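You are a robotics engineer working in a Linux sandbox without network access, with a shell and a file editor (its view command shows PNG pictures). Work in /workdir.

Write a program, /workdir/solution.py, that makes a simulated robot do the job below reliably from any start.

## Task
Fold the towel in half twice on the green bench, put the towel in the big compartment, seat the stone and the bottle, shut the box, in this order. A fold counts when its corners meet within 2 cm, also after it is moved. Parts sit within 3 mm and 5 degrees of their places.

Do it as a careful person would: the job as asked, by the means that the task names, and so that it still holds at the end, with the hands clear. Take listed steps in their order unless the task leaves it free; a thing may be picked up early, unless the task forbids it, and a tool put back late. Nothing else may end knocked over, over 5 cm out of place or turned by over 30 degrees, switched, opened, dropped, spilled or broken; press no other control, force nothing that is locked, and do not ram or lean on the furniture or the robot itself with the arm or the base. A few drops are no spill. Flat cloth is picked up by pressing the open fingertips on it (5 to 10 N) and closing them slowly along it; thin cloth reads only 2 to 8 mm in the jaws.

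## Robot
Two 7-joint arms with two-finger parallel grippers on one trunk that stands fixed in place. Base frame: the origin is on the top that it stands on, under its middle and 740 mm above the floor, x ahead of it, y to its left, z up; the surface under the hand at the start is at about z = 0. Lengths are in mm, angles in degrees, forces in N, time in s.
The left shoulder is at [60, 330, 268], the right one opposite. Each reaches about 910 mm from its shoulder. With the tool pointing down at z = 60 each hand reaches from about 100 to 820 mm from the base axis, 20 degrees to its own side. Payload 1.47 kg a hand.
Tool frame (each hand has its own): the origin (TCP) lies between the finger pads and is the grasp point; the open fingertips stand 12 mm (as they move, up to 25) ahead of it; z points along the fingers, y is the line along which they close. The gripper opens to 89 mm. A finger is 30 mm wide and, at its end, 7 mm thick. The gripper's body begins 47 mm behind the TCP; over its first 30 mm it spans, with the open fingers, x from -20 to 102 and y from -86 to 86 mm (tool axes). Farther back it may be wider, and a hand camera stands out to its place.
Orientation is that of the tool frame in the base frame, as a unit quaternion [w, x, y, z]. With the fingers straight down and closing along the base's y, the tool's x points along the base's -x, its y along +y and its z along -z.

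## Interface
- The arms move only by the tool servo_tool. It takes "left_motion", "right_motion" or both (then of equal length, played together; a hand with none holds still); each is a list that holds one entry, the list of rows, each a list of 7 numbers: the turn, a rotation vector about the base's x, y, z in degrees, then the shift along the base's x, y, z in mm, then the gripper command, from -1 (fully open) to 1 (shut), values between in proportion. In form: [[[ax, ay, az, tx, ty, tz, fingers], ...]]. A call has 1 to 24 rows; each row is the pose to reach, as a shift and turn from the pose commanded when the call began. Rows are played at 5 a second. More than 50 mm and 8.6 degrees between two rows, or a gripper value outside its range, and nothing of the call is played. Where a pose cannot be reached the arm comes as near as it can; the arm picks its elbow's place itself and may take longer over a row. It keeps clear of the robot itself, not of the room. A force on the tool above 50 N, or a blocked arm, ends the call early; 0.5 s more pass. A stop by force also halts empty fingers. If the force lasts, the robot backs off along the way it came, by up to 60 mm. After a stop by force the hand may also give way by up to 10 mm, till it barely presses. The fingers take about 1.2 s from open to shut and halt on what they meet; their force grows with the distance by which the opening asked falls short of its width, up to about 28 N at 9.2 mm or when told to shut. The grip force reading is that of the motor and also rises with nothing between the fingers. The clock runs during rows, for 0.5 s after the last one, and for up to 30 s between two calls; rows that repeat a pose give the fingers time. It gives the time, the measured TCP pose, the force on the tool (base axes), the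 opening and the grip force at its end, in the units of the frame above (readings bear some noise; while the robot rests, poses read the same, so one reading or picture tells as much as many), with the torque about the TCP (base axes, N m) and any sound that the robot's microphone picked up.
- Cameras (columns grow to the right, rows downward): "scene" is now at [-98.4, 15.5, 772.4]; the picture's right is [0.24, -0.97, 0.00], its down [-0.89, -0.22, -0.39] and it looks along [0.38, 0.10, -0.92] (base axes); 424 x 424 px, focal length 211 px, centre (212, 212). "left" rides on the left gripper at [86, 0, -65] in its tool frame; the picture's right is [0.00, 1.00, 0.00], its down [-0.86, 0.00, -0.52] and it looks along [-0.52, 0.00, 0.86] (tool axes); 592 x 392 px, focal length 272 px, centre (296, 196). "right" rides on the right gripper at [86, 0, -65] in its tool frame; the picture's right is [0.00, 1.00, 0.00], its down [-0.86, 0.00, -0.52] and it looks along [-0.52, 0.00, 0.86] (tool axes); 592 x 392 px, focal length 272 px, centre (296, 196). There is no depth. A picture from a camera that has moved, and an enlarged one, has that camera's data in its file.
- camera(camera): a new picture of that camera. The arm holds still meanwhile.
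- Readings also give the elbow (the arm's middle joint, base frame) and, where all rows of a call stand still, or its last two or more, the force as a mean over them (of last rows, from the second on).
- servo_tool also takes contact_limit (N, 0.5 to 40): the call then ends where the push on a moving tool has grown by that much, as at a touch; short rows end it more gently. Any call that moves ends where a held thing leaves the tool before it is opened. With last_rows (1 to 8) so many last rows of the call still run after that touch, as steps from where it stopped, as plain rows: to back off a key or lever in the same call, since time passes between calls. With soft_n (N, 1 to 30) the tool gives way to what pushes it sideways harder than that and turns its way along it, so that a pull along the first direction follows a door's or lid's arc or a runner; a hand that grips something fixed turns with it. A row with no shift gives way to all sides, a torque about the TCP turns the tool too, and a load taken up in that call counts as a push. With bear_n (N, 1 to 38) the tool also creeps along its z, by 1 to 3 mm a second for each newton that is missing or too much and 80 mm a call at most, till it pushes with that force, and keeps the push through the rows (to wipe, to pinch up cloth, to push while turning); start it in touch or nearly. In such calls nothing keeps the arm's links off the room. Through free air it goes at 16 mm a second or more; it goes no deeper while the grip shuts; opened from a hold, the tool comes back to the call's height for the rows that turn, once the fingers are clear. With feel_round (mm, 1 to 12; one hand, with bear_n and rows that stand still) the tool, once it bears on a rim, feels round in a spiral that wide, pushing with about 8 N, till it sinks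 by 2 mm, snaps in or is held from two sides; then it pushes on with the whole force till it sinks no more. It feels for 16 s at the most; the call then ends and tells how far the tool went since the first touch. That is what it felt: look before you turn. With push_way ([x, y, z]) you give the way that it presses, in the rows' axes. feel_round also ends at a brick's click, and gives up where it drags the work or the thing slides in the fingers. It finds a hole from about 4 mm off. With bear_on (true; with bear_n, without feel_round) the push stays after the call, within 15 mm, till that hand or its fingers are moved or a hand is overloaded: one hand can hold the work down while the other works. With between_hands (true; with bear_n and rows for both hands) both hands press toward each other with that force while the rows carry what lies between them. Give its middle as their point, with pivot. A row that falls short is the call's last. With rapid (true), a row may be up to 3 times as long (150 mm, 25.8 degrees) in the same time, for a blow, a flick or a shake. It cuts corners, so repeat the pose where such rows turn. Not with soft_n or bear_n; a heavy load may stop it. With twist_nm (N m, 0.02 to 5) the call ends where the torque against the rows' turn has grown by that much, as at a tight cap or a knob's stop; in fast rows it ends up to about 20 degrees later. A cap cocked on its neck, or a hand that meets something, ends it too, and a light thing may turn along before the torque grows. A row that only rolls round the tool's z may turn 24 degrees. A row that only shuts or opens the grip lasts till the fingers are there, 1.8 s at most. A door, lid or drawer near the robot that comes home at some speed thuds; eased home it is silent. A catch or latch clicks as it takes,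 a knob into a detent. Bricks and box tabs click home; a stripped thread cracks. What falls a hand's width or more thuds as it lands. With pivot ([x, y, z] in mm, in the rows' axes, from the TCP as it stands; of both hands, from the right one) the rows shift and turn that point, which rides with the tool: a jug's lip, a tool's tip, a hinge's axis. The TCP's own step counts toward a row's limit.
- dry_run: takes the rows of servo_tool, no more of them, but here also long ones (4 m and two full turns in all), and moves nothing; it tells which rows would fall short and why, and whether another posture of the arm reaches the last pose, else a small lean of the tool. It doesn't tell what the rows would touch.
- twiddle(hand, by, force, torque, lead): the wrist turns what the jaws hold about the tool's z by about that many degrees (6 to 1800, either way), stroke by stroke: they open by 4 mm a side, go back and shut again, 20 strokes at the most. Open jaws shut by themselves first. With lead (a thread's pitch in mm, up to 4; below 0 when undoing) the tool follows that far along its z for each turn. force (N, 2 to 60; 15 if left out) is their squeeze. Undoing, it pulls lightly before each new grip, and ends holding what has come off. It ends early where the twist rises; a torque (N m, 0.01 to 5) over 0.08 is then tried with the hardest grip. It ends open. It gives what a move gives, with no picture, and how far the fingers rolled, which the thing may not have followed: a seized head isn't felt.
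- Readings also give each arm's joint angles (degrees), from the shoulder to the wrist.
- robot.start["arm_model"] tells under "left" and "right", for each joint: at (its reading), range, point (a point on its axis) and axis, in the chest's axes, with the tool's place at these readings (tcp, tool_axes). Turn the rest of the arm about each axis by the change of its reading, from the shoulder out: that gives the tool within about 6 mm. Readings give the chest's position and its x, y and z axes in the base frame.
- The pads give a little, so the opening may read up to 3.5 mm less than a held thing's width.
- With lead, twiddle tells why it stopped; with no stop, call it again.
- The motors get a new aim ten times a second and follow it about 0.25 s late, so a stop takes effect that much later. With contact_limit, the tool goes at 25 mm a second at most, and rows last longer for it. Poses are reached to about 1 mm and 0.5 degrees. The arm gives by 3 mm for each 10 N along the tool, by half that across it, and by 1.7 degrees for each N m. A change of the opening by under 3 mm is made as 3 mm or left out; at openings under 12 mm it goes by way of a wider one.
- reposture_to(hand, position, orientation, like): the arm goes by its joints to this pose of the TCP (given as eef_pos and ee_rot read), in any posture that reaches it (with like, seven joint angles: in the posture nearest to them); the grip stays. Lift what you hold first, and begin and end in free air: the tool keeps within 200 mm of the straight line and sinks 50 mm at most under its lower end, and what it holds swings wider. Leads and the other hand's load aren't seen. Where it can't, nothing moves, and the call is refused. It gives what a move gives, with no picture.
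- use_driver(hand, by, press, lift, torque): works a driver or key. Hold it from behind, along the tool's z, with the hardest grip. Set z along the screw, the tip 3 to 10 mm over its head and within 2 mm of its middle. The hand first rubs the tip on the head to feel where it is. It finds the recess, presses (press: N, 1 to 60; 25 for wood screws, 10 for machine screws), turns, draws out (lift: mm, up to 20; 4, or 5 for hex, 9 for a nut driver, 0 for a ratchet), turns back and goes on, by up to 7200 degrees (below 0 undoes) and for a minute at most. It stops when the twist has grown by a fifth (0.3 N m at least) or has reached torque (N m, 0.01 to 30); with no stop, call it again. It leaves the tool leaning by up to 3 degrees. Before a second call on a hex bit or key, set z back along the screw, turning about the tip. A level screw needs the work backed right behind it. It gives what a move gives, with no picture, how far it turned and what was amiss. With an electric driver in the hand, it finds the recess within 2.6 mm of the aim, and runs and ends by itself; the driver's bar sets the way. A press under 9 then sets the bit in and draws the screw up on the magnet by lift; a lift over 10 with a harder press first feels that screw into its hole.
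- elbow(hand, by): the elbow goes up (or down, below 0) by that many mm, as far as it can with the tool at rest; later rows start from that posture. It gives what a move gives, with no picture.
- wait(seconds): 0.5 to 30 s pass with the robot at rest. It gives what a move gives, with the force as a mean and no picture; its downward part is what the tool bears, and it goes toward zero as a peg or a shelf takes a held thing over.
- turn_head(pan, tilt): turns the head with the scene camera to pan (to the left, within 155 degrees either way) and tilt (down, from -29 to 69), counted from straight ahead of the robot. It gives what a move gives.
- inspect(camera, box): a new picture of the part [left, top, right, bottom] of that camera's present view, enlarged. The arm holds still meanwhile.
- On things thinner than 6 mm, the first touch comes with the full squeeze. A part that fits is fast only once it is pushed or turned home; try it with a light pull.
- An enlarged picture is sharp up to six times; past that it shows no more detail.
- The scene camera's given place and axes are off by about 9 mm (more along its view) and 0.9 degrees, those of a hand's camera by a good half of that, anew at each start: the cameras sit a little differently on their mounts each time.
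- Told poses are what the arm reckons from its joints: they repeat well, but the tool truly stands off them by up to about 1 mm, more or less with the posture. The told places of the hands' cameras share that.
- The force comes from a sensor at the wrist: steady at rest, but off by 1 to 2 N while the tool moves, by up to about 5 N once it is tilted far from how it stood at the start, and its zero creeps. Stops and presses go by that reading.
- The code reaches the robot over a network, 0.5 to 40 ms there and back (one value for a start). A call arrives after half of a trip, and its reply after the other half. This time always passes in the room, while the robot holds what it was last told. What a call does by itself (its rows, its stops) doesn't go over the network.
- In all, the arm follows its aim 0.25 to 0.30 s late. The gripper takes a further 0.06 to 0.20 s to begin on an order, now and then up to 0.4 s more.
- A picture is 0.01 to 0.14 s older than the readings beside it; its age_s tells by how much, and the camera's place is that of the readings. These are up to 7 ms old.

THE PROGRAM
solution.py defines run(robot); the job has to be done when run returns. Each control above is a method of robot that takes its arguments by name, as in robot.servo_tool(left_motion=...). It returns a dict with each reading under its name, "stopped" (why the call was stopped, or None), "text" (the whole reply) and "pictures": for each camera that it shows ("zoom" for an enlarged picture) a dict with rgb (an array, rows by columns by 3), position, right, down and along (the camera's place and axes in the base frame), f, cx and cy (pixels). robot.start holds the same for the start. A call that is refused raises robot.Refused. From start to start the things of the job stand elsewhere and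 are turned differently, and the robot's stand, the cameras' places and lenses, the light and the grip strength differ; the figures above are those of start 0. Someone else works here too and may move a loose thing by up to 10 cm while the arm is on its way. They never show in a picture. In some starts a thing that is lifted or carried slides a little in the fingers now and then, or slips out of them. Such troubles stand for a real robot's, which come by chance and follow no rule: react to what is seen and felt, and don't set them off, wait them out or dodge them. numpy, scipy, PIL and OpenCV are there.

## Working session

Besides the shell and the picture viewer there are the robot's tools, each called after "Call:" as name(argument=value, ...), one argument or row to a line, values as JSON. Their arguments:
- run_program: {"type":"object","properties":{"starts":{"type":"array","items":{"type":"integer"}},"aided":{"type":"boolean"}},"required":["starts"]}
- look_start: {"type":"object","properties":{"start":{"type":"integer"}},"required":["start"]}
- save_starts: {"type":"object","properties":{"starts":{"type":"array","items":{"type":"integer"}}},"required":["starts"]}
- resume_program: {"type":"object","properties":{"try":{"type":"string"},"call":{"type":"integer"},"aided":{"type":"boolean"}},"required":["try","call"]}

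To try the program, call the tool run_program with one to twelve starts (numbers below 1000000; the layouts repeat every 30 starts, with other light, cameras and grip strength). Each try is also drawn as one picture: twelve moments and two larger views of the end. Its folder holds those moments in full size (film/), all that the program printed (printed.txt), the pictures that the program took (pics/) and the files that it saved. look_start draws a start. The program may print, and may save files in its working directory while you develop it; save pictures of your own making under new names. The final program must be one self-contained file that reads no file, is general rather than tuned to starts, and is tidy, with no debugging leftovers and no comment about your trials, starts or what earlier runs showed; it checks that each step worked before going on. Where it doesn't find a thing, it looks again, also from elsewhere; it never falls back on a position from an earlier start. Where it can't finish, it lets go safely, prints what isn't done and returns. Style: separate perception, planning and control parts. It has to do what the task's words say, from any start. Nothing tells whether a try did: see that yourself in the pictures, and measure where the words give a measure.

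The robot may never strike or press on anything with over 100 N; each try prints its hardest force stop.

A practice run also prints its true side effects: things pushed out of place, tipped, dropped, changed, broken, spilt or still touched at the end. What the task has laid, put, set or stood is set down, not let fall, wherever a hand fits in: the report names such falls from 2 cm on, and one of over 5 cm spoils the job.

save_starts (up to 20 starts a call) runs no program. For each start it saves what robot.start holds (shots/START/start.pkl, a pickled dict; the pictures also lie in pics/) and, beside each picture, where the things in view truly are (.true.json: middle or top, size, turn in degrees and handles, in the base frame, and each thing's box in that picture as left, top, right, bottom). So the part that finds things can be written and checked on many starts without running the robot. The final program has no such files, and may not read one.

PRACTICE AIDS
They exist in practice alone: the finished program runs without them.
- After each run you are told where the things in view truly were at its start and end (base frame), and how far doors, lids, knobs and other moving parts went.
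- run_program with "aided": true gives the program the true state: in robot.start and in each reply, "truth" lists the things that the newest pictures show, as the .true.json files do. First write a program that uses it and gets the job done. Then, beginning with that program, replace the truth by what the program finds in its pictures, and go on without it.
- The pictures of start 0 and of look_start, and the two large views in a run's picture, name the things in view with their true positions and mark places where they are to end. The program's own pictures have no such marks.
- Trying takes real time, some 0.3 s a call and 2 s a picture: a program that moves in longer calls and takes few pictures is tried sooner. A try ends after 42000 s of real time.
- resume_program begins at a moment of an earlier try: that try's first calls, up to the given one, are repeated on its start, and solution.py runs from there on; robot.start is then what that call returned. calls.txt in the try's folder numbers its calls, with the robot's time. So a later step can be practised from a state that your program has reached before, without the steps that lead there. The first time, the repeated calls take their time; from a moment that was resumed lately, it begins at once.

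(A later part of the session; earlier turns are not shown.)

```bash
cd /workdir; for s in 280 313 314; do echo == $s; grep -h "SPAN\|TOWEL resting\|TOWEL down\|TOWEL halved\|\] resting" runs/218_start$s/log.txt | sed 's/np.float64//g; s/array//g; s/TOWEL //; s/ top [0-9]*//; s/ [0-9]*s\]/]/; s/  */ /g; s/SPAN \([0-9.]*\).*/SPAN \1/' | cut -c1-100; done
```

```text
== 280
[163] SPAN 262.0
[168] resting [(([ -7.1, 155.3]), 89, (0.96)), (([ -11. , -150.1]), 88, (1.0))]
[168] resting [[-5,153,1],[-11,-148,1],[159,-155,135],[159,144,136]] 217 374
[171] resting [(([ -0.1, 152.7]), 89, (0.96)), (([ 0.6, -152.1]), 90, (1.0))]
[171] resting [[2,150,1],[0,-151,1],[106,-155,115],[101,144,115]] 156 342
[173] down [[-11,150,1],[0,-151,1],[15,-155,35],[10,143,30]] 37 308
[176] halved [[-10,150,1],[0,-151,1],[-4,-154,3],[-24,147,1]] 14 304
[514] SPAN 262.0
[519] resting [(([-12. , 131.1]), 93, (0.96)), (([ -9.6, -168.5]), 93, (0.95))]
[519] resting [[159,133,131],[-8,129,9],[-9,-167,1],[157,-164,139]] 216 368
[522] resting [(([ 3.7, 149.8]), 94, (0.93)), (([ -4.1, -150.6]), 92, (0.98))]
[522] resting [[102,133,110],[7,148,9],[-3,-149,1],[105,-164,119]] 161 345
[524] down [[12,133,27],[4,150,9],[-10,-150,1],[14,-164,40]] 48 316
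[527] halved [[-9,136,3],[4,149,7],[-11,-151,1],[-4,-163,1]] 20 312
[774] SPAN 272.0
[780] resting [(([ 23.2, 164.5]), 91, (0.98)), (([ -5.6, -139.9]), 90, (0.99))]
[780] resting [[-1,-138,5],[24,163,1],[159,142,142],[159,-126,138]] 208 350
[783] resting [(([ 0.5, 153.2]), 91, (0.99)), (([ 0.6, -153.2]), 91, (0.99))]
[783] resting [[4,-151,5],[1,151,1],[102,142,120],[104,-126,117]] 157 329
[785] down [[5,-150,6],[-10,149,1],[8,141,37],[12,-126,35]] 41 300
[788] halved [[4,-151,4],[-11,149,1],[11,181,2],[-8,-123,3]] 38 331
== 313
[193] SPAN 264.5
[198] resting [(([-16.4, 143.6]), 91, (0.99)), (([ -11.9, -159.3]), 89, (0.91))]
[198] resting [[-8,-158,1],[-17,142,1],[162,151,131],[160,-148,136]] 221 376
[201] resting [(([ 0.5, 150.7]), 90, (1.0)), (([ -1.9, -151.5]), 88, (0.87))]
[201] resting [[2,-150,1],[0,150,1],[101,150,110],[102,-148,114]] 151 335
[203] down [[2,-151,1],[0,150,1],[11,151,24],[12,-148,30]] 31 303
[206] halved [[2,-150,1],[0,150,1],[-3,147,3],[1,-155,3]] 5 305
[627] SPAN 269.5
[632] resting [(([ -9.4, 154.7]), 98, (0.73)), (([ -24.7, -140.1]), 95, (0.85))]
[632] resting [[-10,154,1],[159,145,135],[159,-150,133],[-19,-141,1]] 222 371
[635] resting [(([ -0.6, 147.5]), 96, (0.83)), (([ 3.1, -148.2]), 96, (0.82))]
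[635] resting [[0,147,1],[102,144,114],[105,-151,112],[6,-148,1]] 152 335
[637] down [[0,148,1],[16,144,31],[14,-150,33],[-3,-151,1]] 36 301
[640] halved [[0,148,1],[5,151,18],[-5,-149,4],[-3,-150,1]] 18 301
[1033] SPAN 264.5
[1038] resting [(([-10.4, 161.6]), 92, (0.98)), (([ -24.9, -143.8]), 82, (0.96))]
[1038] resting [[-10,161,1],[159,151,135],[163,-147,127],[-13,-140,13]] 216 375
[1041] resting [(([ 0.2, 152.9]), 90, (1.0)), (([ 6.7, -153.2]), 85, (0.98))]
[1041] resting [[0,152,1],[102,151,113],[107,-147,106],[12,-148,13]] 151 335
[1043] down [[-3,154,1],[16,151,31],[18,-147,27],[-2,-147,4]] 36 303
[1046] halved [[-3,154,1],[6,155,19],[-3,-144,11],[-3,-148,1]] 20 304
[1418] SPAN 267.0
[1423] resting [(([ -4.8, 167.3]), 91, (0.99)), (([ -22.5, -138.2]), 84, (0.98))]
[1423] resting [[-20,-137,4],[160,-151,125],[160,141,143],[-3,166,3]] 218 377
[1426] resting [(([ 0.4, 153. ]), 91, (0.99)), (([ 0.4, -153. ]), 86, (0.99))]
[1426] resting [[2,-152,4],[105,-151,105],[103,142,121],[2,152,2]] 156 336
[1428] down [[-3,-149,5],[15,-151,23],[15,141,38],[-10,152,7]] 41 304
[1431] halved [[-2,-150,1],[2,-148,3],[-12,151,4],[-10,154,3]] 5 304
== 314
[211] SPAN 262.0
[216] resting [(([-10.6, 150.8]), 90, (1.0)), None]
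[216] resting [[160,-148,136],[161,149,129],[-12,150,1],[-4,-130,1]] 215 370
[221] resting [(([-11.5, 150.6]), 89, (1.0)), None]
[221] resting [[161,-147,136],[161,148,130],[-12,151,1],[-7,-135,1]] 216 370
[226] resting [(([-10.4, 151.6]), 89, (1.0)), None]
[226] resting [[160,-148,135],[161,149,131],[-11,152,1],[-6,-132,1]] 216 370
[229] resting [(([-10.9, 152. ]), 89, (1.0)), None]
[229] resting [[96,-148,113],[107,148,110],[-11,152,1],[-6,-132,1]] 161 338
[231] down [[11,-147,30],[24,149,32],[-12,152,1],[-10,-139,1]] 48 301
[234] halved [[2,-154,12],[-3,146,3],[-12,152,1],[-11,-142,1]] 21 307
[488] SPAN 262.0
[493] resting [(([-10.9, 166. ]), 91, (1.0)), (([ -15.6, -137.1]), 84, (0.98))]
[493] resting [[160,-133,134],[-4,-134,15],[-12,165,1],[150,147,101]] 203 369
[496] resting [(([ -2.4, 149.7]), 92, (0.99)), (([ 5.5, -152.2]), 88, (1.0))]
[496] resting [[106,-134,114],[12,-148,15],[-2,151,1],[98,147,77]] 138 325
[498] down [[23,-133,36],[9,-147,16],[-4,156,1],[24,153,2]] 28 304
[501] halved [[-20,-125,3],[-8,-145,11],[-4,156,1],[27,153,2]] 31 301
[1259] SPAN 259.5
[1264] resting [(([ -9.3, 168. ]), 90, (1.0)), None]
[1264] resting [[163,-146,126],[160,156,135],[-7,166,4],[-4,-109,5]] 212 376
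[1269] resting [(([-10.7, 166.3]), 91, (1.0)), None]
[1269] resting [[163,-146,126],[159,156,135],[-9,165,5],[-4,-111,6]] 213 375
[1274] resting [(([ -9.3, 167. ]), 92, (0.98)), None]
[1274] resting [[163,-146,127],[160,156,135],[-8,165,5],[-4,-111,6]] 213 375
[1277] resting [(([ -9.8, 167.4]), 89, (1.0)), None]
[1277] resting [[106,-146,105],[106,156,115],[-8,165,4],[-4,-111,6]] 159 346
[1279] down [[15,-146,21],[16,156,36],[-8,165,4],[-7,-109,1]] 47 312
[1282] halved [[6,-149,12],[0,145,6],[-8,165,4],[-7,-109,1]] 43 314
[1443] SPAN 262.0
[1448] resting [(([-10.5, 149. ]), 89, (0.86)), (([ -22. , -145.2]), 92, (0.98))]
[1448] resting [[-20,-145,1],[-5,147,11],[160,143,136],[161,-152,123]] 218 365
[1451] resting [(([ 5., 148.]), 99, (0.69)), (([ 2. , -145.9]), 93, (0.96))]
[1451] resting [[2,-147,1],[6,145,11],[96,143,113],[105,-151,102]] 144 326
[1453] down [[-6,-147,1],[4,145,17],[12,143,31],[21,-151,23]] 35 296
[1456] halved [[-11,-154,1],[-17,146,10],[-18,149,12],[-8,-143,4]] 11 302
```

```bash
cd /workdir && cat > dev/t55.py <<'E'
import re,glob,sys,ast,numpy as np
rows=[]
for log in sorted(glob.glob('/workdir/runs/*/log.txt')):
    run=log.split('/')[-2]
    if int(run[:3])<int(sys.argv[1]): continue
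    F=None; kind=''
    for l in open(log):
        if m:=re.search(r'SCOOP (\w+)',l): kind=m[1]
        if m:=re.search(r'TOWEL tips top \d+ (\S+)',l): F=[]; K0=np.array(ast.literal_eval(m[1]))
        if (m:=re.search(r'FEEL (\S+) (\S+)',l)):
            if F is not None: F.append(float(m[2]))
            else: ref=float(m[2])
        if m:=re.search(r'TOWEL felt top \d+ (\S+) \d+ (\d+)',l):
            K=np.array(ast.literal_eval(m[1])); rows.append((int(m[2]),f"{run[9:]}{kind[0]} {K[:,0].min()},{K[:,1].min()}..{K[:,0].max()},{K[:,1].max()} z{np.ptp(K[:,2])} "+'/'.join(f'{f:.1f}' for f in F))); F=None
for d,t in sorted(rows):
    if int(sys.argv[2])<=d<=int(sys.argv[3]): print(d,t,end=' | ')
E
python3 dev/t55.py 203 13 32
```

```text
13 190f 1,-13..8,-1 z7 3.8 | 13 1s -3,0..3,12 z7 4.2 | 13 214f 1,-12..6,0 z6 4.2 | 13 223f -2,-1..9,9 z5 3.8 | 13 272s 1,0..3,11 z8 4.5 | 13 279f 2,-11..13,-2 z7 3.8 | 13 281f 1,-8..6,-2 z12 4.4 | 13 283f -1,0..10,2 z6 4.0 | 13 313f 1,-2..6,3 z12 4.2 | 14 195f 1,-12..8,1 z4 4.6 | 14 241s -1,2..2,16 z6 3.8 | 14 281s 0,-1..5,10 z11 4.1 | 14 284f 3,-1..13,4 z13 4.0 | 14 313s -4,1..1,12 z9 2.6/2.8/3.2 | 15 182s 0,-2..8,11 z8 3.8 | 15 185s 0,-3..2,12 z5 4.3 | 15 186f 0,1..7,14 z5 3.5/3.1/4.1 | 15 221f -4,-12..8,-3 z7 3.6/1.7/3.3 | 15 229f -2,0..10,9 z5 4.1 | 15 253f -2,-1..11,7 z5 3.9 | 15 313f 1,0..9,5 z14 4.0 | 16 279s -2,0..3,15 z6 4.5 | 16 289f -3,0..9,8 z5 4.4 | 16 305s -1,-2..1,13 z5 4.1 | 16 313s 0,-8..4,2 z14 -0.2/-2.6/0.6 | 17 190s 0,0..15,12 z6 3.2/3.1/3.3 | 17 242f -1,-2..15,2 z7 3.8 | 18 221f 0,-16..8,1 z6 4.0 | 18 229s -2,-13..6,3 z6 4.3 | 18 271f -1,-9..16,2 z7 3.6/3.8 | 18 280f 0,-17..9,-1 z5 3.3/3.1/3.5 | 19 221s 1,0..19,8 z9 7.1 | 19 251s -3,-1..12,9 z9 4.8 | 19 259s -10,-20..4,-6 z6 3.3/2.8/3.3 | 20 228f 1,1..19,6 z6 1.4/2.9/2.0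 | 20 259f -2,-13..12,1 z4 3.3/3.0/2.9 | 20 280f -3,-16..9,2 z4 3.6/3.0/3.7 | 21 287f 0,-14..17,-1 z6 2.2/2.7/2.5 | 21 314f 2,2..15,13 z16 4.0 | 22 289s 0,-19..6,2 z6 3.3/3.2/3.9 | 23 280s -4,-2..18,7 z6 2.9/2.8/3.4 | 24 186s -1,-18..16,0 z6 2.4/2.8/3.2 | 27 242s 0,-1..6,25 z8 3.2/3.0/3.3 | 27 254f -1,-1..10,24 z8 3.4/2.6/2.4 | 29 242f -2,-12..20,2 z12 3.2/2.7/3.0 | 30 186f -2,8..15,38 z14 2.5/1.9/1.9 | 31 228f 2,-25..25,-2 z18 2.5/2.4/2.5 | 
```

```bash
cd /workdir; grep -n "lid is not seen" -B8 -A3 runs/218_start276/log.txt | cut -c1-170; grep -n "TROUBLE out of reach" -B3 runs/218_start276/log.txt | cut -c1-260; grep -n "no hand gets" -B8 runs/218_start305/log.txt | head -12 | cut -c1-170; python3 dev/t36.py 218_start305 50 477 | tr ';' '\n' | grep bottle | tr '\n' ';'
```

```text
75-[612 1009s] box again [0.7 1. ] 0.16
76-[615 1011s] box again [ 0.5 -0.7] 0.0
77-[618 1016s] high -0.85 [-0.4  0.6  0.7] [-0.2 -0.7 -0.9]
78-[655 1077s] SLID [-0.4  0.   7.   0.4  0.2 -0. ]
79-[655 1077s] box again [0. 0.] 0.0
80-[658 1080s] box again [0. 0.] 0.0
81-[661 1084s] high 3.68 [ 1.1  0.2 -2.6] [ 0.2 -0.1  3.7]
82-[662 1102s] high -4.22 [-3.2  2.   4.6] [ 1.6 -0.3 -4.2]
83:[667 1108s] TROUBLE the lid is not seen in its place
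84-[712 1182s] TROUBLE the box was not found
85-[756 1256s] TROUBLE the box was not found
86-[798 1327s] TROUBLE the box was not found
61-[447 738s] FEEL 6.28 4.02
62-[449 740s] TOWEL felt top 43 [[4,-8,7],[-1,-9,12],[1,0,11],[2,-7,9]] 5 9
63-[457 748s] TEXT right hand out of reach, row 2 (row 2: the arm would meet the other arm; short by 3.0 mm and 3.0 degrees) [ 54.9 -30.9   0.1 140.   -0.2  70.9   0.1] [ 87.2 -10.3   3.6 124.2 -23.6  65.6  93.8]
64:[457 749s] TROUBLE out of reach
57-[378 646s] TROUBLE stopped in row 11 (right hand): the held thing left the tool; the commanded pose is now the measured one
58-[395 673s] STOP servo_tool stopped in row 5 (left hand): the held thing left the tool
59-[395 674s] TROUBLE stopped in row 5 (left hand): the held thing left the tool; the commanded pose is now the measured one
60-[424 722s] box again [0.1 0.2] -0.07
61-[427 724s] box again [-0.1  0.1] 0.17
62-[430 728s] high -0.1 [-0.4  0.3  0.5] [-0.4  0.1 -0.1]
63-[449 752s] STOP servo_tool stopped in row 1 (left hand): the held thing left the tool
64-[449 753s] TROUBLE stopped in row 1 (left hand): the held thing left the tool; the commanded pose is now the measured one
65:[455 762s] TROUBLE no hand gets at the bottle
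66:[457 764s] TROUBLE no hand gets at the bottle
67:[459 766s] TROUBLE no hand gets at the bottle
68:[461 767s] TROUBLE no hand gets at the bottle
 51 bottle 413 -352 23 126 0; 109 bottle 30 -165 112 30 0 l28; 118 bottle 29 -166 23 30 0; 455 bottle -77 -59 14 -9 90;
```

```bash
cd /workdir && grep -n "^FEET" -A3 src/*.py | cut -c1-200; grep -n "^POSTS" -A2 src/e_arm.py; grep -n "def looks_right" -A22 src/c_edges.py; grep -n "def fit_thing" -A22 src/c_edges.py
```

```text
src/a_head.py:213:FEET = [disc((x, side * 330), radius, height) for x, radius, height in ((60, 63, 14), (60, 50, 268), (-15, 25, 60))
src/a_head.py-214-        for side in (1, -1)] + [disc((0, 0), 46, 100)]
src/a_head.py-215-
src/a_head.py-216-
23:POSTS = [((60, 330, 0), (60, 330, 268), 50), ((60, -330, 0), (60, -330, 268), 50),
24-         ((0, 0, 0), (0, 0, 30), 46), ((0, 0, 60), (-162, 0, 730), 24)]
25-
189:def looks_right(view, thing):
190-    """Whether the picture shows what belongs inside the thing's outline."""
191-    hull, pose = HULLS[thing.name], thing.pose
192-    edges = silhouette(view, pose, hull)[:, 0]
193-    middle = (hull.min(0) + hull.max(0)) / 2
194-    inside = pose.outward(np.concatenate([middle + part * (edges - middle) for part in (0.3, 0.6, 0.85)]))
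195-    if share_of(view, "bench", inside) > 0.1 or share_of(view, MATERIALS[thing.name], inside) < 0.25:
196-        return False
197-    if thing.name == "bottle":
198-        return share_of(view, "towel", pose.outward(drum(3, 42, 45))) > 0.4
199-    if thing.name == "stone":
200-        return share_of(view, "stone", inside) > 0.55 > 2 * share_of(view, "stone", pose.outward(middle + 1.4 * (edges - middle)))
201-    has_knob = share_of(view, "grey", pose.outward(drum(5, 36, 39))) > 0.6
202-    return has_knob == (thing.name == "lid")
203-
204-
205-def turn_insert_ahead(views, box, yaw=None):
206-    """The box, turned by half a turn if the reddish insert is at its other end. An earlier `yaw` decides if the towel hides an end."""
207-    strip = at_height(Rect(np.array([0.0, 92.0]), 0.0, (150, 40)).lattice(10), INSERT_TOP)
208-    hues = []
209-    for end in ([1, 1, 1], [1, -1, 1]):
210-        points = box.pose.outward(strip * end)
211-        seen = np.concatenate([view.sample(view.colours, view.project(points), -9.0) for view in views])
168:def fit_thing(views, name, place, rest=standing):
169-    """The thing whose outline fits the views best near (x, y, yaw), and the share of the outline that is seen."""
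170-    hull = HULLS[name]
171-
172-    def pose_at(values):
173-        return rest(values[:2], values[2])
174-
175-    def outlines_in(image_of):
176-        def outlines(values):
177-            for view in views:
178-                edges = silhouette(view, pose_at(values), hull)
179-                yield view, image_of(view), lambda trial, view=view, edges=edges: view.project(pose_at(trial).outward(edges))
180-        return outlines
181-
182-    reach = float(np.clip(np.ptp(hull, axis=0).max() / 15 / views[0].pixel_size(pose_at(place).point), 4, 20))
183-    spread = np.array([20.0, 20.0, 10.0])
184-    place, _ = fit_edges(place, spread, outlines_in(lambda view: 100.0 * view.material("bench")), (reach, 3))
185-    place, support = fit_edges(place, spread, outlines_in(lambda view: view.linear if name == "bottle" else view.greenness), (2,))
186-    return Thing(name, pose_at(place)), support
187-
188-
189-def looks_right(view, thing):
190-    """Whether the picture shows what belongs inside the thing's outline."""
```

```bash
cd /workdir/dev && cat > t56.py <<'E'
from off import *
f=sorted(glob.glob('/workdir/runs/218_start305/s*.pkl'))[-1].split('runs/')[1]
room,things=room_of(f)
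th=Thing('bottle',lying(np.array([-77.,-59.]),-9.))
room=room.without('stone'); room.prisms['bottle']=th.prism
print(room.walls)
grips,widths,costs=grips_of(th,False)
for hand in HANDS:
    tools=th.pose.then(grips); a=access(hand,tools,room.around(th),widths+FINGER_ROOM,90.)
    for i in np.argsort(-a)[:4]:
        out=[]
        for lift in (0,90):
            j=upright_posture(hand,tools[i].shifted(lift*UP))
            out.append(np.round([3*(joint_slack(j)-3),reach_slack(j),room_gap(hand,j,room.walls)-13,room_gap(hand,j,[])-13,3*(j[5]-6)]).tolist())
        print(hand,round(a[i]),widths[i],tools[i].axes[:,2],out,j.round())
print(plan_nudge(th,room))
for n in (667,669,671,673,675):
    g=f'/workdir/runs/218_start276/v{n}.pkl'
    if os.path.exists(g):
        v=load(g); lid,s=fit_thing([v],'shut box',(201,95,-162)); print(n,v.cam,s,lid.centre,lid.yaw,looks_right(v,Thing('lid',lid.pose.at(56.))))
E
python3 t56.py; sed -n 1,12p ../src/e_arm.py; grep -n "def joint_slack" -A12 ../src/e_arm.py
```

```text
[(array([-178.91,    0.22]), array([0.99, 0.11]))]
left -36 45.0 [ 0.11  0.7  -0.71] [[-8.0, 99.0, -36.0, -36.0, 257.0], [-6.0, 93.0, -23.0, -22.0, 288.0]] [-106.   37.   -0.   86.   -5.  102.  174.]
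left -40 45.0 [ 0.08  0.49 -0.87] [[178.0, 167.0, -40.0, -40.0, 195.0], [187.0, 155.0, -31.0, -31.0, 230.0]] [-107.   22.   -0.  105.   -4.   83.   -6.]
left -40 45.0 [ 0.08  0.49 -0.87] [[-7.0, 167.0, -40.0, -40.0, 195.0], [-5.0, 155.0, -31.0, -31.0, 230.0]] [-107.   22.   -0.  105.   -4.   83.  174.]
left -45 45.0 [ 0.14  0.86 -0.5 ] [[-7.0, 39.0, -44.0, -44.0, 323.0], [-5.0, 39.0, -38.0, -37.0, 347.0]] [-105.   53.   -0.   64.   -6.  122.  174.]
right -20 45.0 [-0.  0. -1.] [[12.0, 424.0, -15.0, -15.0, 48.0], [24.0, 403.0, -20.0, -20.0, 114.0]] [117. -23.   0. 159.   0.  44.  36.]
right -20 28.0 [-0.  0. -1.] [[15.0, 419.0, -14.0, -14.0, 50.0], [27.0, 399.0, -20.0, -20.0, 115.0]] [118. -22.   0. 158.   0.  44. 127.]
right -23 45.0 [-0.  0. -1.] [[12.0, 424.0, -15.0, -15.0, 48.0], [24.0, 403.0, -23.0, -23.0, 114.0]] [ 117.  -23.    0.  159.    0.   44. -144.]
right -27 28.0 [-0.26  0.04 -0.97] [[3.0, 441.0, -22.0, -22.0, 34.0], [7.0, 434.0, -27.0, -27.0, 97.0]] [111. -29.   0. 165.  21.  38. -76.]
None
667 right 0.6818181818181818 [201.86  93.88] -162.60349461443803 True
669 right 0.6060606060606061 [202.18  93.99] -162.62652838101496 True
671 right 0.4868421052631579 [202.5   94.51] -162.47012058977228 True
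673 right 0.6818181818181818 [202.1   93.82] -162.68999438784124 True
675 right 0.5657894736842105 [202.68  94.61] -162.53944859702133 True


# ======================================================================================
# Planning: the arms and the room
# ======================================================================================

JOINT_SIGNS = {"left": np.array([-1, 1, -1, 1, -1, 1, -1]), "right": np.ones(7)}
JOINT_LOW = np.array([-175, -116, -175, -3, -175, -95, -175])
JOINT_HIGH = np.array([175, 118, 175, 170, 175, 178, 175])
LINKS = np.array([[0, 0, 0], [0, 0, 0], [52.5, 0, 293], [-77.5, 0, 342.5], [0, 0, 0], [-76, 0, 97], [0, 0, 150]])
# Spheres round the links: joint, place in that joint's axes, radius.
ARM_SPHERES = [(1, (0, 55, 0), 55), (1, (0, -55, 0), 55), (1, (0, 0, 100), 80), (1, (0, 0, 200), 58),
98:def joint_slack(joints):
99-    return np.nan_to_num(np.minimum(joints - JOINT_LOW, JOINT_HIGH - joints).min(-1), nan=-90.0)
100-
101-
102-def arms_gap(joints):
103-    left, right = (arm_spheres(hand, joints[hand]) for hand in HANDS)
104-    squares = (left ** 2).sum(-1)[..., None] + (right ** 2).sum(-1)[..., None, :] - 2 * left @ np.swapaxes(right, -1, -2)
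105-    gaps = np.sqrt(np.abs(squares)) - (SPHERE_RADII[:, None] + SPHERE_RADII)
106-    return np.nan_to_num(gaps.min((-1, -2)), nan=-99.0)
107-
108-
109-def room_gap(hand, joints, walls):
110-    """Least distance of the arm from the walls (point, inward normal) and from the robot's fixed parts."""
```

```bash
cd /workdir/dev && cat > t57.py <<'E'
from off import *
for r in sys.argv[1:]:
    f=sorted(glob.glob(f'/workdir/runs/{r}/s*.pkl'))[0].split('runs/')[1]
    room,things=room_of(f); room=room.without('stone','bottle','lid')
    c=room.bench.corners()
    for x in np.arange(c[:,0].max()//40*40,c[:,0].min(),-40):
        row=''
        for y in np.arange(c[:,1].max()//30*30,c[:,1].min(),-30):
            p=np.array([x,y])
            if room.clearance(p)<14: row+=' '; continue
            n=0
            for yaw in (0,60,120):
                th=Thing('bottle',lying(p,yaw)); grips,widths,costs=grips_of(th,False)
                n+=any(access(h,th.pose.then(grips),room,widths+FINGER_ROOM,90.).max()>0 for h in HANDS)
            row+='#+-.'[n]
        print('%4d'%x,row)
E
time python3 t57.py 218_start305 218_start280
```

```text
 520                                 .......   
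 480                     ....................  
 440         ................................  
 400  ....          .........................  
 360  ...+          .........................  
 320  ...+          .........................  
 280  ...+          .........................  
 240  ...+         +.........................  
 200   ...         -.......................... 
 160   ....#########...............--###-+.... 
 120   .....-##   #+...............##   #+.... 
  80   .....+#     #-.............-#     ##... 
  40   .....+#     ++...-+   --...+#     #+... 
   0   .....+##   #+-..++#   #++..-##   #++... 
 -40   ......#+# ###-.--+#   ##--.-### #+#---..
 -80    .....-+-#-+-++-++######+-+++++###+++--.
-120    .....-+++++-+-.--######+-+#+###########
-160    ....---###+###-+##+########            
-200    .---###########                        
-240    ###                                    
 520  ........                               
 480  .................................      
 440  .......................................
 400  ......   ++............................
 360  .....-       ..........................
 320  .....         .........................
 280  ....-        -.........................
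 240  ....#        ..........................
 200  ..-+        -......................... 
 160  -###        .........--###-+.......... 
 120 ##   ###    +.........##   #+.......... 
  80 #     #+-#+..........-#     #+......... 
  40 #     ++-.+-#   --...+#     #+......... 
   0 ##   #+--.++#   #++..-##   #+-......... 
 -40 #+# ###-.--##   ##--.-### #+#.......... 
 -80 ######-++-+#######+-+++++#++--......... 
-120 ######+#+++#######+-+#-#####++......... 
-160           ##################++----..... 
-200                                     ### 
real	0m42.591s
user	0m42.701s
sys	0m0.076s
```

```bash
cd /workdir/dev; for r in ../runs/21[78]_*; do n=$(basename $r); echo -n "${n:9} "; python3 t36.py $n 1 2000 | tr ';' '\n' | grep bottle | grep -v " [lr][0-9]" | awk '{printf "%s,%s%s ", $3,$4,($7>45?"L":"")}'; echo; done
```

```text
270 71,542 464,-187 287,-36 
271 93,-24 469,-380 190,-486 
272 346,-352 363,-384 302,-610 29,-588 -134,-674 342,62 
273 453,-502 333,-107L 332,-155L 303,-166L 331,-154L 332,-153L 333,-154L 333,-154L 333,-154 235,181 
274 230,-328 -10,-191 398,132 
275 413,-352 99,488 249,477 
277 163,443 487,-272L 327,119L 391,77L 252,17L 208,284 427,-9L 390,77 322,-146 
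283 62,117 283,-281 
284 310,62 520,-471 311,-510 
287 52,232 
276 473,-469 56,-566 37,-590L 89,-530L 389,-358L 363,-115 278,24 
278 503,-595 408,-583 344,294 123,203 
279 289,-273 22,-544 365,96 
280 298,-406 324,-633 -73,-510 -101,-407 
281 27,167 387,-147L 221,-64 262,-258L 296,-34 173,-500 
289 377,-21 514,-309 344,-521 
305 413,-352 29,-166 -77,-59L 
313 62,117 148,-552 81,-589 
314 310,62 521,-469 
317 52,232 384,91 342,-81 
```

```bash
cd /workdir && grep -h -A9 "SCOOP stow" runs/218_start313/log.txt >/dev/null; awk '/SCOOP stow/{f=1} /TOWEL seen/{f=0} f&&/FEEL|TOWEL (landed|loosed|tips|felt)|TEXT/' runs/218_start313/log.txt | cut -c1-190; for r in runs/21[578]_*; do awk '/SCOOP stow/{f=1} f&&/FEEL/{printf "%s:%s ",$4,$5; f=0}' $r/log.txt; done
```

```text
[438 764s] TOWEL landed top 41 [[40,4,41],[16,23,7],[21,-3,38],[22,-2,38]] 18 46
[444 772s] TEXT right hand out of reach, row 1 [ 54.7 -30.6   0.3 139.9  -0.1  70.8   0.2] [  3.7 -15.1 -20.4 148.1  -3.3  61.  101.4]
[449 780s] TOWEL loosed top 26 [[-2,9,14],[1,15,7],[-3,15,9],[-3,13,10]] 4 9
[452 786s] FEEL 20.0 37.17
[453 787s] TOWEL tips top 25 [[0,-4,14],[2,4,7],[0,4,9],[-1,2,10]] 3 11
[456 792s] FEEL 43.17 -1.29
[460 798s] FEEL 43.17 -3.89
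[464 804s] FEEL 43.17 -2.79
[466 805s] TOWEL felt top 25 [[0,-4,14],[2,4,7],[0,4,9],[-1,2,10]] 3 11
[875 1529s] TOWEL landed top 41 [[13,7,30],[21,1,40],[22,5,41],[28,2,37]] 8 18
[881 1538s] TEXT right hand out of reach, row 1 [ 55.1 -30.6  -0.1 139.9  -0.1  70.8  -0. ] [ 33.3 -16.7 -49.9 144.6 -11.5  62.1 106.2]
[886 1545s] TOWEL loosed top 33 [[4,12,7],[2,15,15],[5,16,16],[1,4,21]] 9 16
[889 1551s] FEEL 20.0 42.59
[890 1552s] TOWEL tips top 32 [[4,7,7],[1,9,15],[5,10,16],[2,-1,21]] 9 16
[893 1557s] FEEL 48.59 -0.23
[897 1563s] FEEL 48.59 -2.6
[901 1569s] FEEL 48.59 0.57
[903 1571s] TOWEL felt top 32 [[2,-1,7],[0,1,15],[4,2,16],[0,-8,21]] 9 16
[1291 2242s] TOWEL landed top 45 [[14,9,28],[22,6,38],[22,-2,42],[29,-5,43]] 9 25
[1298 2254s] TOWEL loosed top 34 [[-10,9,7],[-14,6,13],[-14,0,15],[-9,-4,17]] 7 16
[1301 2260s] FEEL 62.0 2.17
[1302 2260s] TOWEL tips top 34 [[1,12,7],[-3,9,13],[-3,4,15],[3,-1,17]] 7 16
[1305 2266s] FEEL 8.17 2.61
[1309 2272s] FEEL 8.17 2.82
[1313 2277s] FEEL 8.17 3.21
[1315 2279s] TOWEL felt top 34 [[0,12,7],[-4,9,11],[-4,5,13],[1,1,16]] 6 14
20.0:0.88 62.0:1.07 62.0:0.27 62.0:0.88 62.0:0.78 62.0:0.77 20.0:1.0 20.0:0.87 20.0:1.06 62.0:0.88 62.0:0.77 20.0:0.98 20.0:0.68 62.0:0.37 20.0:0.98 20.0:0.28 62.0:0.97 20.0:0.77 62.0:0.96 62.0:0.67 20.0:0.88 62.0:0.89 20.0:37.17 20.0:42.59 62.0:2.17 20.0:0.57 
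```

```bash
cd /workdir/dev && cat > p2.py <<'E'
from ed import *
sub('j_folder','''    FOUR_LAYERS, TIP_REACHES = (3.65, 8.0), np.array([(14.5, 14.5), (18.5, 9.0), (9.0, 18.5)])
''','''    FOUR_LAYERS, TIP_REACHES, BARE_READING = (3.65, 8.0), np.array([(14.5, 14.5), (18.5, 9.0), (9.0, 18.5)]), 0.8
''')
between('j_folder','    def _tips_meet(','        tw("tips"','''    def _tips_meet(self, stroke, stack, floor, reaches):
        """Feels whether all four layers come within one of these reaches of the corner of the twice folded towel."""
        spots = (placed(stack, ahead - 7.0, stroke.side * (aside - 15.0)) for ahead, aside in reaches)
''')
sub('j_folder','self._feel(bare, 0.0)):','self._feel(bare, 0.0), self.TIP_REACHES):')
between('j_folder','        top = box.height if box.distance(ledge)','    def _stow(','''        bare = self._feel(ledge, box.height if box.distance(ledge) > -BOX_WALL else INSERT_TOP)
        floor = BOX_FLOOR + (bare if abs(bare - self.BARE_READING) < 0.8 else self.BARE_READING)
        if norm(stack - station) > 45 or not self._tips_meet(stroke, stack, floor, self.TIP_REACHES.clip(max=16.5)):
            self.station = None

''')
sub('j_folder','''        self._glide([np.c_[placed(self.state, back - away), self.state[:, 3:] + (2.0, 0.0)]], 6.0)
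''','''        over_the_wall = 0.55 * max(self.state[0, 4], 0.0) * (stroke.kind == "stow")
        self._glide([np.c_[placed(self.state, back - away), self.state[:, 3:] + (2.0 + over_the_wall, 0.0)]], 6.0)
''')
# lid
sub('i_parts','''            if before.floor > 0:
                place.measure("box")''','''            if before.floor > 0 and name != "lid":
                place.measure("box")''')
between('i_parts','    def _sits(self, name):','        if self.place.recognise(view, box):','''    def _is_shut(self):
        """Whether a look from above, or one from elsewhere, shows the lid square on the box."""
        box, view = self.place.things["box"], None
        for _ in range(3):
            view = self.place.look_at(at_height(box.centre, 40.0), avoid=view and view.pose.point)
            lid, support = fit_thing([view], "shut box", (*box.centre, box.yaw))
            note("SHUT", support, lid.centre - box.centre)
            if support > (0.65 if self.has_slid else 0.45) and looks_right(view, Thing("lid", lid.pose.at(SEATS["lid"][2]))):
                return True
        return False

    def _sits(self, name):
        """Whether a look from above shows the stone or the bottle in its seat."""
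        box = self.place.things["box"]
        seat = Thing(name, seat_poses(name, box)[0])
        view = self.place.look_at(at_height(box.centre, 40.0))
''')
sub('i_parts','        if not self._sits(name):','        if not (self._is_shut() if name == "lid" else self._sits(name)):')
# nooks
sub('f_route','''def exposure(points, room):
    """How much of a load's way leads near the bench's edge, high over it or across the box."""
    risks = (190 + room.bench.distance(points)).clip(0) / 80 + (points[:, 2] - 130).clip(0) / 150
''','''def exposure(points, room):
    """How much of a load's way leads near the edge of what the hands reach, high over the bench or across the box."""
    risks = (190 - room.inland(points)).clip(0) / 80 + (points[:, 2] - 130).clip(0) / 150
''')
sub('f_route','''    def clearance(self, points):''','''    def inland(self, points):
        """How far a thing can roll from these points before it leaves the bench or is deep in a nook of the robot."""
        return reduce(np.minimum, (nook.distance(points) + 50 for nook in NOOKS), -self.bench.distance(points))

    def clearance(self, points):''')
sub('a_head','''        for side in (1, -1)] + [disc((0, 0), 46, 100)]
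''','''        for side in (1, -1)] + [disc((0, 0), 46, 100)]
NOOKS = [disc((-70, 0), 110), disc((20, 330), 150), disc((20, -330), 150)]
''')
sub('g_strokes','{"stone": 5.0, "bottle": 5.0, "lid": 10.0}','{"stone": 5.0, "bottle": 10.0, "lid": 10.0}')
E
python3 p2.py; cd ..; sh dev/b.sh dev/cloth.py dev/e91.py; python3 dev/chk.py; sed -n 175,216p src/a_head.py; grep -n "^class Rect" -A32 src/a_head.py | grep -A8 "def distance"; grep -n "0.8 if self.has_slid" -r src_v1[0-3] | head -2
```

```text
        """Signed distance from the outline, negative inside."""
        along, across = np.moveaxis(np.abs(self.inward(points)) - np.array(self.size) / 2, -1, 0)
        return np.sqrt(along.clip(0) ** 2 + across.clip(0) ** 2) + np.maximum(along, across).clip(max=0) - self.rim


def disc(centre, radius, height=0.0):
    return Rect(np.asarray(centre, float)[:2], 0.0, (0.0, 0.0), height, radius)


def bounding_rect(points, height=0.0):
    centre, size, yaw = cv2.minAreaRect(np.asarray(points, np.float32)[:, :2].copy())
    if size[0] < size[1]:
        size, yaw = size[::-1], yaw + 90
    return Rect(np.array(centre), yaw, size, height)


def cuboid(length, width, low, high):
    return np.array(list(itertools.product((-length / 2, length / 2), (-width / 2, width / 2), (low, high))))


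def drum(radius, low, high):
    return np.concatenate([at_height(radius * direction(np.arange(0, 360, 15)), z) for z in (low, high)])


# ======================================================================================
# The things of the job and the fixed parts of the robot
# ======================================================================================

BOTTLE_BODY, BOTTLE_CAP = drum(13.9, 0, 30.5), drum(6.9, 35, 44.3)
HULLS = {"box": cuboid(202, 264, 0, 62), "shut box": cuboid(202, 264, 0, 67), "lid": cuboid(202, 264, 6, 11),
         "stone": cuboid(75, 25, 0, 25), "bottle": np.r_[BOTTLE_BODY, BOTTLE_CAP]}
KNOB = drum(15, 11, 39)
BOX_WALL, BOX_FLOOR, INSERT_TOP = 7.0, 6.0, 20.0
COMPARTMENT = Rect(np.array([0.0, -31.0]), 0.0, (188.0, 188.0))
SEATS = {"stone": (37.6, 88.15, 8.0), "bottle": (-50.05, 89.9, 8.0), "lid": (0.0, 0.0, 56.0)}
POCKETS = {"stone": cuboid(76.6, 26.4, 12, 12) + SEATS["stone"], "bottle": drum(14.8, 12, 12) + SEATS["bottle"]}
TOWEL_SIDE = 300.0
SHOULDER = {"left": np.array([60.0, 330.0, 268.0]), "right": np.array([60.0, -330.0, 268.0])}
FEET = [disc((x, side * 330), radius, height) for x, radius, height in ((60, 63, 14), (60, 50, 268), (-15, 25, 60))
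        for side in (1, -1)] + [disc((0, 0), 46, 100)]
NOOKS = [disc((-70, 0), 110), disc((20, 330), 150), disc((20, -330), 150)]

174-    def distance(self, points):
175-        """Signed distance from the outline, negative inside."""
176-        along, across = np.moveaxis(np.abs(self.inward(points)) - np.array(self.size) / 2, -1, 0)
```

```bash
cd /workdir/dev && python3 - <<'E'
from ed import *
sub('g_parts','costs += (EDGE_ROOM[thing.name] + room.bench.distance(spots)).clip(0)','costs += (EDGE_ROOM[thing.name] - room.inland(spots)).clip(0)')
sub('i_parts','(0.65 if self.has_slid','(0.8 if self.has_slid')
E
cd ..; sh dev/b.sh dev/cloth.py dev/e91.py; python3 dev/chk.py; cp -r src src_v16; python3 dev/t48.py 217 | sed 's/ ;; /\n/g'; grep -H "TOWEL down" runs/21[78]*/log.txt | sed 's/runs.//; s/.log.txt:\[/ /; s/ [0-9]*s\].*//' | tr '\n' ';'
```

```text
270 267 5 |-3,4 17,1 -3,-3 |2,-4 10,4 -1,-3
271 260 86 |65,-51 -48,49 -66,50 |-9,2 34,8 10,14
271 267 10 |-2,1 18,-4 -6,3 |-6,-2 29,0 6,4
272 264 7 |3,-1 9,2 2,3 |-9,3 18,-8 -2,-4
273 264 5 |2,2 10,-4 -1,5 |-6,-2 18,-5 1,1
274 264 5 |3,3 9,-5 -5,0 |-4,-4 21,-4 0,-1
275 264 5 |-17,0 29,-3 -5,2 |-2,-6 18,-1 -2,0
277 270 5 |-9,2 25,-6 -4,1 |-1,-3 15,-6 -4,-2
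283 262 8 |0,2 13,-2 -2,-5 |-1,-5 13,2 2,-7
284 264 3 |-11,6 27,-12 0,0 |1,-2 16,-3 -2,3
287 264 9 |-13,-2 28,-8 -2,6 |0,1 16,-7 4,-3
287 257 72 |21,-29 -45,24 -48,26 |9,-4 8,33 -48,54
276 267 3 |-20,1 31,-2 -3,0 |0,-5 17,0 -2,0
278 267 6 |-18,-2 30,0 -6,3 |5,-5 13,-4 0,-1
279 270 12 |-8,5 19,-10 -11,-5 |0,1 16,-10 1,-4
280 262 14 |-11,3 21,-7 -14,-3 |0,-4 15,-4 -4,-3
280 262 20 |4,3 8,-17 -13,-13 |-10,-3 24,-14 7,-12
280 272 38 |-10,2 18,-8 22,32 |5,-3 7,24 -12,28
281 267 9 |-4,-2 19,4 -3,-3 |-17,-3 33,2 -5,-2
289 260 9 |-1,4 15,-3 -7,-6 |0,-4 11,3 0,-7
305 262 10 |-14,2 24,-6 -6,-2 |1,-6 16,0 -3,0
313 264 5 |0,3 11,1 -3,-3 |2,-4 10,3 -1,-5
313 270 18 |0,1 16,-4 5,3 |-3,-4 17,1 -2,1
313 264 20 |-3,7 19,-3 9,1 |-2,0 20,0 0,4
313 267 5 |-10,5 25,-11 -2,-3 |-3,-2 18,-2 4,2
314 262 21 |-12,5 36,-3 9,-6 |-10,8 21,-8 13,-12
314 262 31 |-4,9 28,-3 31,-3 |9,0 14,14 -12,20
314 260 43 |-8,18 24,-9 8,-20 |-7,38 22,-37 13,-40
314 262 11 |4,-2 8,-2 -1,3 |-6,0 27,-4 3,11
317 267 8 |1,4 15,-6 -1,3 |-4,-2 30,2 -2,5
217_start270 197;217_start271 449;217_start271 662;217_start272 551;217_start273 169;217_start274 191;217_start275 439;217_start277 180;217_start283 168;217_start284 229;217_start287 800;217_start287 1097;218_start276 283;218_start278 232;218_start279 261;218_start280 173;218_start280 524;218_start280 785;218_start281 395;218_start289 161;218_start305 207;218_start313 203;218_start313 637;218_start313 1043;218_start313 1428;218_start314 231;218_start314 498;218_start314 1279;218_start314 1453;218_start317 170;
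```

```bash
cd /workdir && cat > dev/t58.py <<'E'
import re,glob,sys
for log in sorted(glob.glob('/workdir/runs/*/log.txt')):
    run=log.split('/')[-2]
    if int(run[:3])<190: continue
    S=None
    for l in open(log):
        if 'SPAN' in l: S=''
        if S is not None and '] resting' in l: S+=str(l.count('None'))
        if S is not None and (m:=re.search(r'TOWEL halved top \d+ \S+ (\d+)',l)):
            if S.strip('0') or len(S)>2: print(run[:3],run[9:],S,m[1],end=' | ')
E
python3 dev/t58.py; echo; sed -n 60,203p src/d_towel.py
```

```text
192 5 1111 48 | 193 0 01 21 | 193 1 1111 35 | 193 2 0000 45 | 197 5 1111 17 | 205 186 1111 25 | 205 186 1111 22 | 205 197 1110 16 | 208 228 1111 26 | 215 242 1110 11 | 215 254 1111 24 | 215 259 1111 19 | 217 271 1111 86 | 217 272 1100 7 | 218 314 1111 21 | 218 314 1111 43 | 
    index: int
    point: np.ndarray
    inward: float
    spread: float
    merit: float

    @property
    def frame(self):
        return np.r_[self.point, self.inward]


class Towel:
    """The towel as some views show it from above. Its outline, at the height `level`, runs anticlockwise with a point every millimetre."""

    def __init__(self, views, bench, level=1.5, ground="bench"):
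        self.views = views
        grid = Grid(bench.centre, np.ptp(bench.corners(), axis=0) / 2, 1.25)
        bare, cover = (np.any([grid.show(view, view.material(name), level) > 0.5 for view in views], axis=0) for name in (ground, "towel"))
        cover = ndimage.binary_opening(cover & ~bare & (bench.distance(grid.points) < -8), iterations=2)
        contours = cv2.findContours(ndimage.binary_dilation(cover).astype(np.uint8), cv2.RETR_EXTERNAL, cv2.CHAIN_APPROX_NONE)[0]
        self.area = max(map(cv2.contourArea, contours), default=0.0) * grid.cell ** 2
        if self.area < 3000:
            raise Trouble("the towel is not in view")
        points = ndimage.gaussian_filter1d(grid.place(max(contours, key=cv2.contourArea)[::-1, 0]), 1.5, axis=0, mode="wrap")
        lengths = np.r_[0, np.cumsum(norm(np.diff(points, axis=0)))]
        self.outline = np.stack([np.interp(np.arange(0, lengths[-1]), lengths, values) for values in points.T], -1)
        self.prism = bounding_rect(self.outline, 50.0)
        self.free = grid.read(bare, self.outline - 4 * direction(self.inward(np.arange(len(self.outline)), 4))) > 0.5

    @cached_property
    def relief(self):
        low, high = self.outline.min(0), self.outline.max(0)
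        return Relief(self.views[:3], Grid((low + high) / 2, (high - low) / 2 + 40, 1.1))

    def at(self, index):
        return self.outline[np.asarray(index, int) % len(self.outline)]

    def inward(self, index, reach=15):
        return heading(left_of(self.at(index + reach) - self.at(index - reach)))

    def depth_inside(self, point):
        return cv2.pointPolygonTest(self.outline.astype(np.float32), tuple(map(float, point[:2])), True)

    def thinness(self, frame):
        """Near 1 if the cloth round a frame is a single layer on the bench."""
        patch = Rect(frame[:2], frame[2], (22.0, 26.0)).lattice(4)
        return 1 / (1 + (max(np.percentile(self.relief.at(patch), 60) - 2.5, 0.0) / 3.5) ** 2)

    def bend(self, index, reach):
        return wrap(self.inward(index + reach // 2 + 2, reach // 2) - self.inward(index - reach // 2 - 2, reach // 2))

    def straight_run(self, index, way):
        """How far the outline runs straight from a corner on, forwards (way 1) or backwards (-1)."""
        for length in range(20, 320, 5):
            points = self.at(index + way * np.arange(5, length))
            if np.abs((points - points[0]) @ left_of(unit(points[-1] - points[0]))).max() > 1.5 + length / 50:
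                break
        return length - 5

    def smooth_run(self, index, way):
        """How far the outline runs from a corner on before it has a kink, as where an edge dives under a fold."""
        lengths = np.arange(25, 320)
        return int(lengths[(np.abs(self.bend(index + way * lengths, 10)) > 33) | (lengths == 319)][0])

    @cached_property
    def corners(self):
        bends = self.bend(np.arange(len(self.outline)), 16)
        corners = []
        for index in np.flatnonzero((bends > 45) & (bends == ndimage.maximum_filter1d(bends, 31, mode="wrap"))):
            runs = [self.straight_run(index, way) for way in (-1, 1)]
            legs = [self.at(index + way * np.arange(5, min(run, 45))) for way, run in zip((-1, 1), runs)]
            point, ways = crossing(*legs), [unit(leg[-1] - leg[0]) for leg in legs]
            angle = np.degrees(np.arccos(ways[0] @ ways[1]))
            faults = [(angle - 90) / (14 if angle > 90 else 40), max(norm(point - self.at(index)) - 3, 0) / 6,
                      *(max(1 - run / 50, 0) for run in runs), 3 * (1 - self.free.take(index + np.arange(-30, 31), mode="wrap").mean())]
            corners.append(Corner(index, point, heading(sum(ways)), angle, 1 / (1 + np.square(faults).sum())))
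        return sorted(corners, key=lambda corner: -corner.merit)

    def corner_near(self, point, inward, reach, merit):
        """The corner of at least that merit which lies near a point and opens about that way, or None."""
        return next((corner for corner in self.corners if corner.merit > merit
                     and norm(corner.point - point) < reach and abs(wrap(corner.inward - inward)) < 30), None)

    def seen_from(self, frame):
        return Rect(frame[:2], frame[2], (0, 0)).inward(self.outline)

    def aligned(self, frame):
        """The frame, turned so as to lie along and across the outline near it."""
        near = np.flatnonzero(self.free & (norm(self.outline - frame[:2]) < 130))
        return placed(frame, 0.0, 0.0, np.median(np.r_[0.0, wrap(self.inward(near) - frame[2], 90.0)]))

    def edge(self, frame, lanes):
        """The points, in a frame, at which the cloth begins ahead of it and between two lines to its left."""
        points = self.seen_from(frame)
        facing = np.abs(wrap(self.inward(np.arange(len(points)), 6) - frame[2])) < 50
        chosen = self.free & facing & (points[:, 1] > min(lanes)) & (points[:, 1] < max(lanes))
        if chosen.sum() < 8:
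            raise Trouble("an edge of the towel is not where it should be")
        return points[chosen]

    def square_corner(self, guess):
        """The frame at which the outermost edges of the layers would meet; like the `guess`, it faces into the cloth between them."""
        for _ in range(2):
            ahead = [np.percentile(self.edge(placed(guess, 0.0, 0.0, 45 * side), (-5 * side, -65 * side)) @ (1, -0.05 * side), 15) for side in (1, -1)]
            guess = placed(guess, (ahead[0] + ahead[1]) / np.sqrt(2), (ahead[0] - ahead[1]) / np.sqrt(2))
        return guess

    def covers(self, prism):
        return self.depth_inside(prism.centre) > 0

    def overlaps(self, prism):
        return (prism.distance(self.outline) < -10).sum() > 40

    def is_seen_by(self, view):
        """Whether a later view still shows the outline where it was."""
        shift = 8 * direction(self.inward(np.arange(len(self.outline))))
        inner, outer = (view.project(at_height(self.outline + side * shift, 1.5)) for side in (1, -1))
        towel, bench = view.material("towel"), view.material("bench")
        right, wrong = view.sample(towel, inner) * view.sample(bench, outer), view.sample(bench, inner)
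        return right @ self.free + 10 > 0.7 * wrong @ self.free


class HemGauge:
    """Tells from views of a hand's side how deep a hem runs between its nearly shut fingers."""

    def __init__(self, view, tool):
        """Finds the near fingertip, as a grey block with cloth on three sides; `fit` is near 1 if it is clearly seen."""
        pattern = np.ones((49, 18), np.float32)
        pattern[6:43, 6:] = -1
        fits = cv2.matchTemplate(self._cloth(view, tool), pattern / pattern.size, cv2.TM_CCORR)[:, 10:30]
        self.row, self.column = np.add(np.unravel_index(fits.argmax(), fits.shape), (43, 16))
        self.fit = fits.max()

    @staticmethod
    def _cloth(view, tool):
        """The plane between the fingers in millimetres, from ahead of their tips backwards: 1 for cloth, -1 for grey."""
        ahead, aside = np.meshgrid(np.arange(50.0, -45.0, -1), np.arange(-50.0, 45.0))
        pixels = view.project(tool.outward(np.stack([aside, 0 * aside, ahead], -1)))
        return np.clip(6 * (view.sample(view.colours[..., 0], pixels) - 0.52), -1, 1)

    def depth(self, view, tool):
        """How much of the far finger the cloth hides."""
        strip = self._cloth(view, tool)[self.row + 3:self.row + 12, self.column:].mean(0)
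        return float(np.r_[0, np.cumsum(strip)].argmax())
```

```bash
cd /workdir/dev && python3 - <<'E'
from ed import *
between('j_folder','''            station = self._aim_halving(course.station)
''','''    def _flip(self''','''            sighted = self._aim_halving(course.station)
            if sighted is not None or not tries_left:
                break
            self._glide([states[2], states[1] + [0, 0, 0, 40, 0]], 28.0, settle=5)
        for key, step in ((5, 18.0), (6, 16.0), (7, 10.0)):
            station = course.station if sighted is None else sighted
            self._glide([halving_states(course, station, grips)[key]], step, settle=1)
            self._check_grip()
            better = self._aim_halving(station) if key == 5 else None
            sighted = sighted if better is None else better
        peek2("down", self); tw("down", station)
        self._release(HALVE)
        peek2("off", self); tw("halved", station)
        self._laid(HALVE, station)
        self.station = sighted

''')
sub('j_folder','''        with contextlib.suppress(Trouble):
            if self.station is not None and kind in ("halve", "flip"):
                return folded_holds(towel, self.stroke, self.station)
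        return plucking_holds(towel) if kind == "flip" else unfolding_holds(towel, self.spreads_made)
''','''        if kind not in ("halve", "flip"):
            return unfolding_holds(towel, self.spreads_made)
        with contextlib.suppress(Trouble):
            if self.station is not None:
                return folded_holds(towel, self.stroke, self.station)
        return plucking_holds(towel)
''')
sub('k_job','''def pack_towel(place, packer):
    folder = Folder(place, packer)
    for _ in range(120):
''','''FOLDING_SECONDS = 6000.0


def pack_towel(place, packer):
    """Folds the towel and puts it in the box, and begins again whenever a fold is spoilt."""
    folder = Folder(place, packer)
    while place.arms.reply["time"] < FOLDING_SECONDS:
''')
E
cd ..; printf 'LIMIT = 1900\nPEEK = False\n' > dev/e92.py; sh dev/b.sh dev/cloth.py dev/e92.py; python3 dev/chk.py
```

```text
(no output)
```

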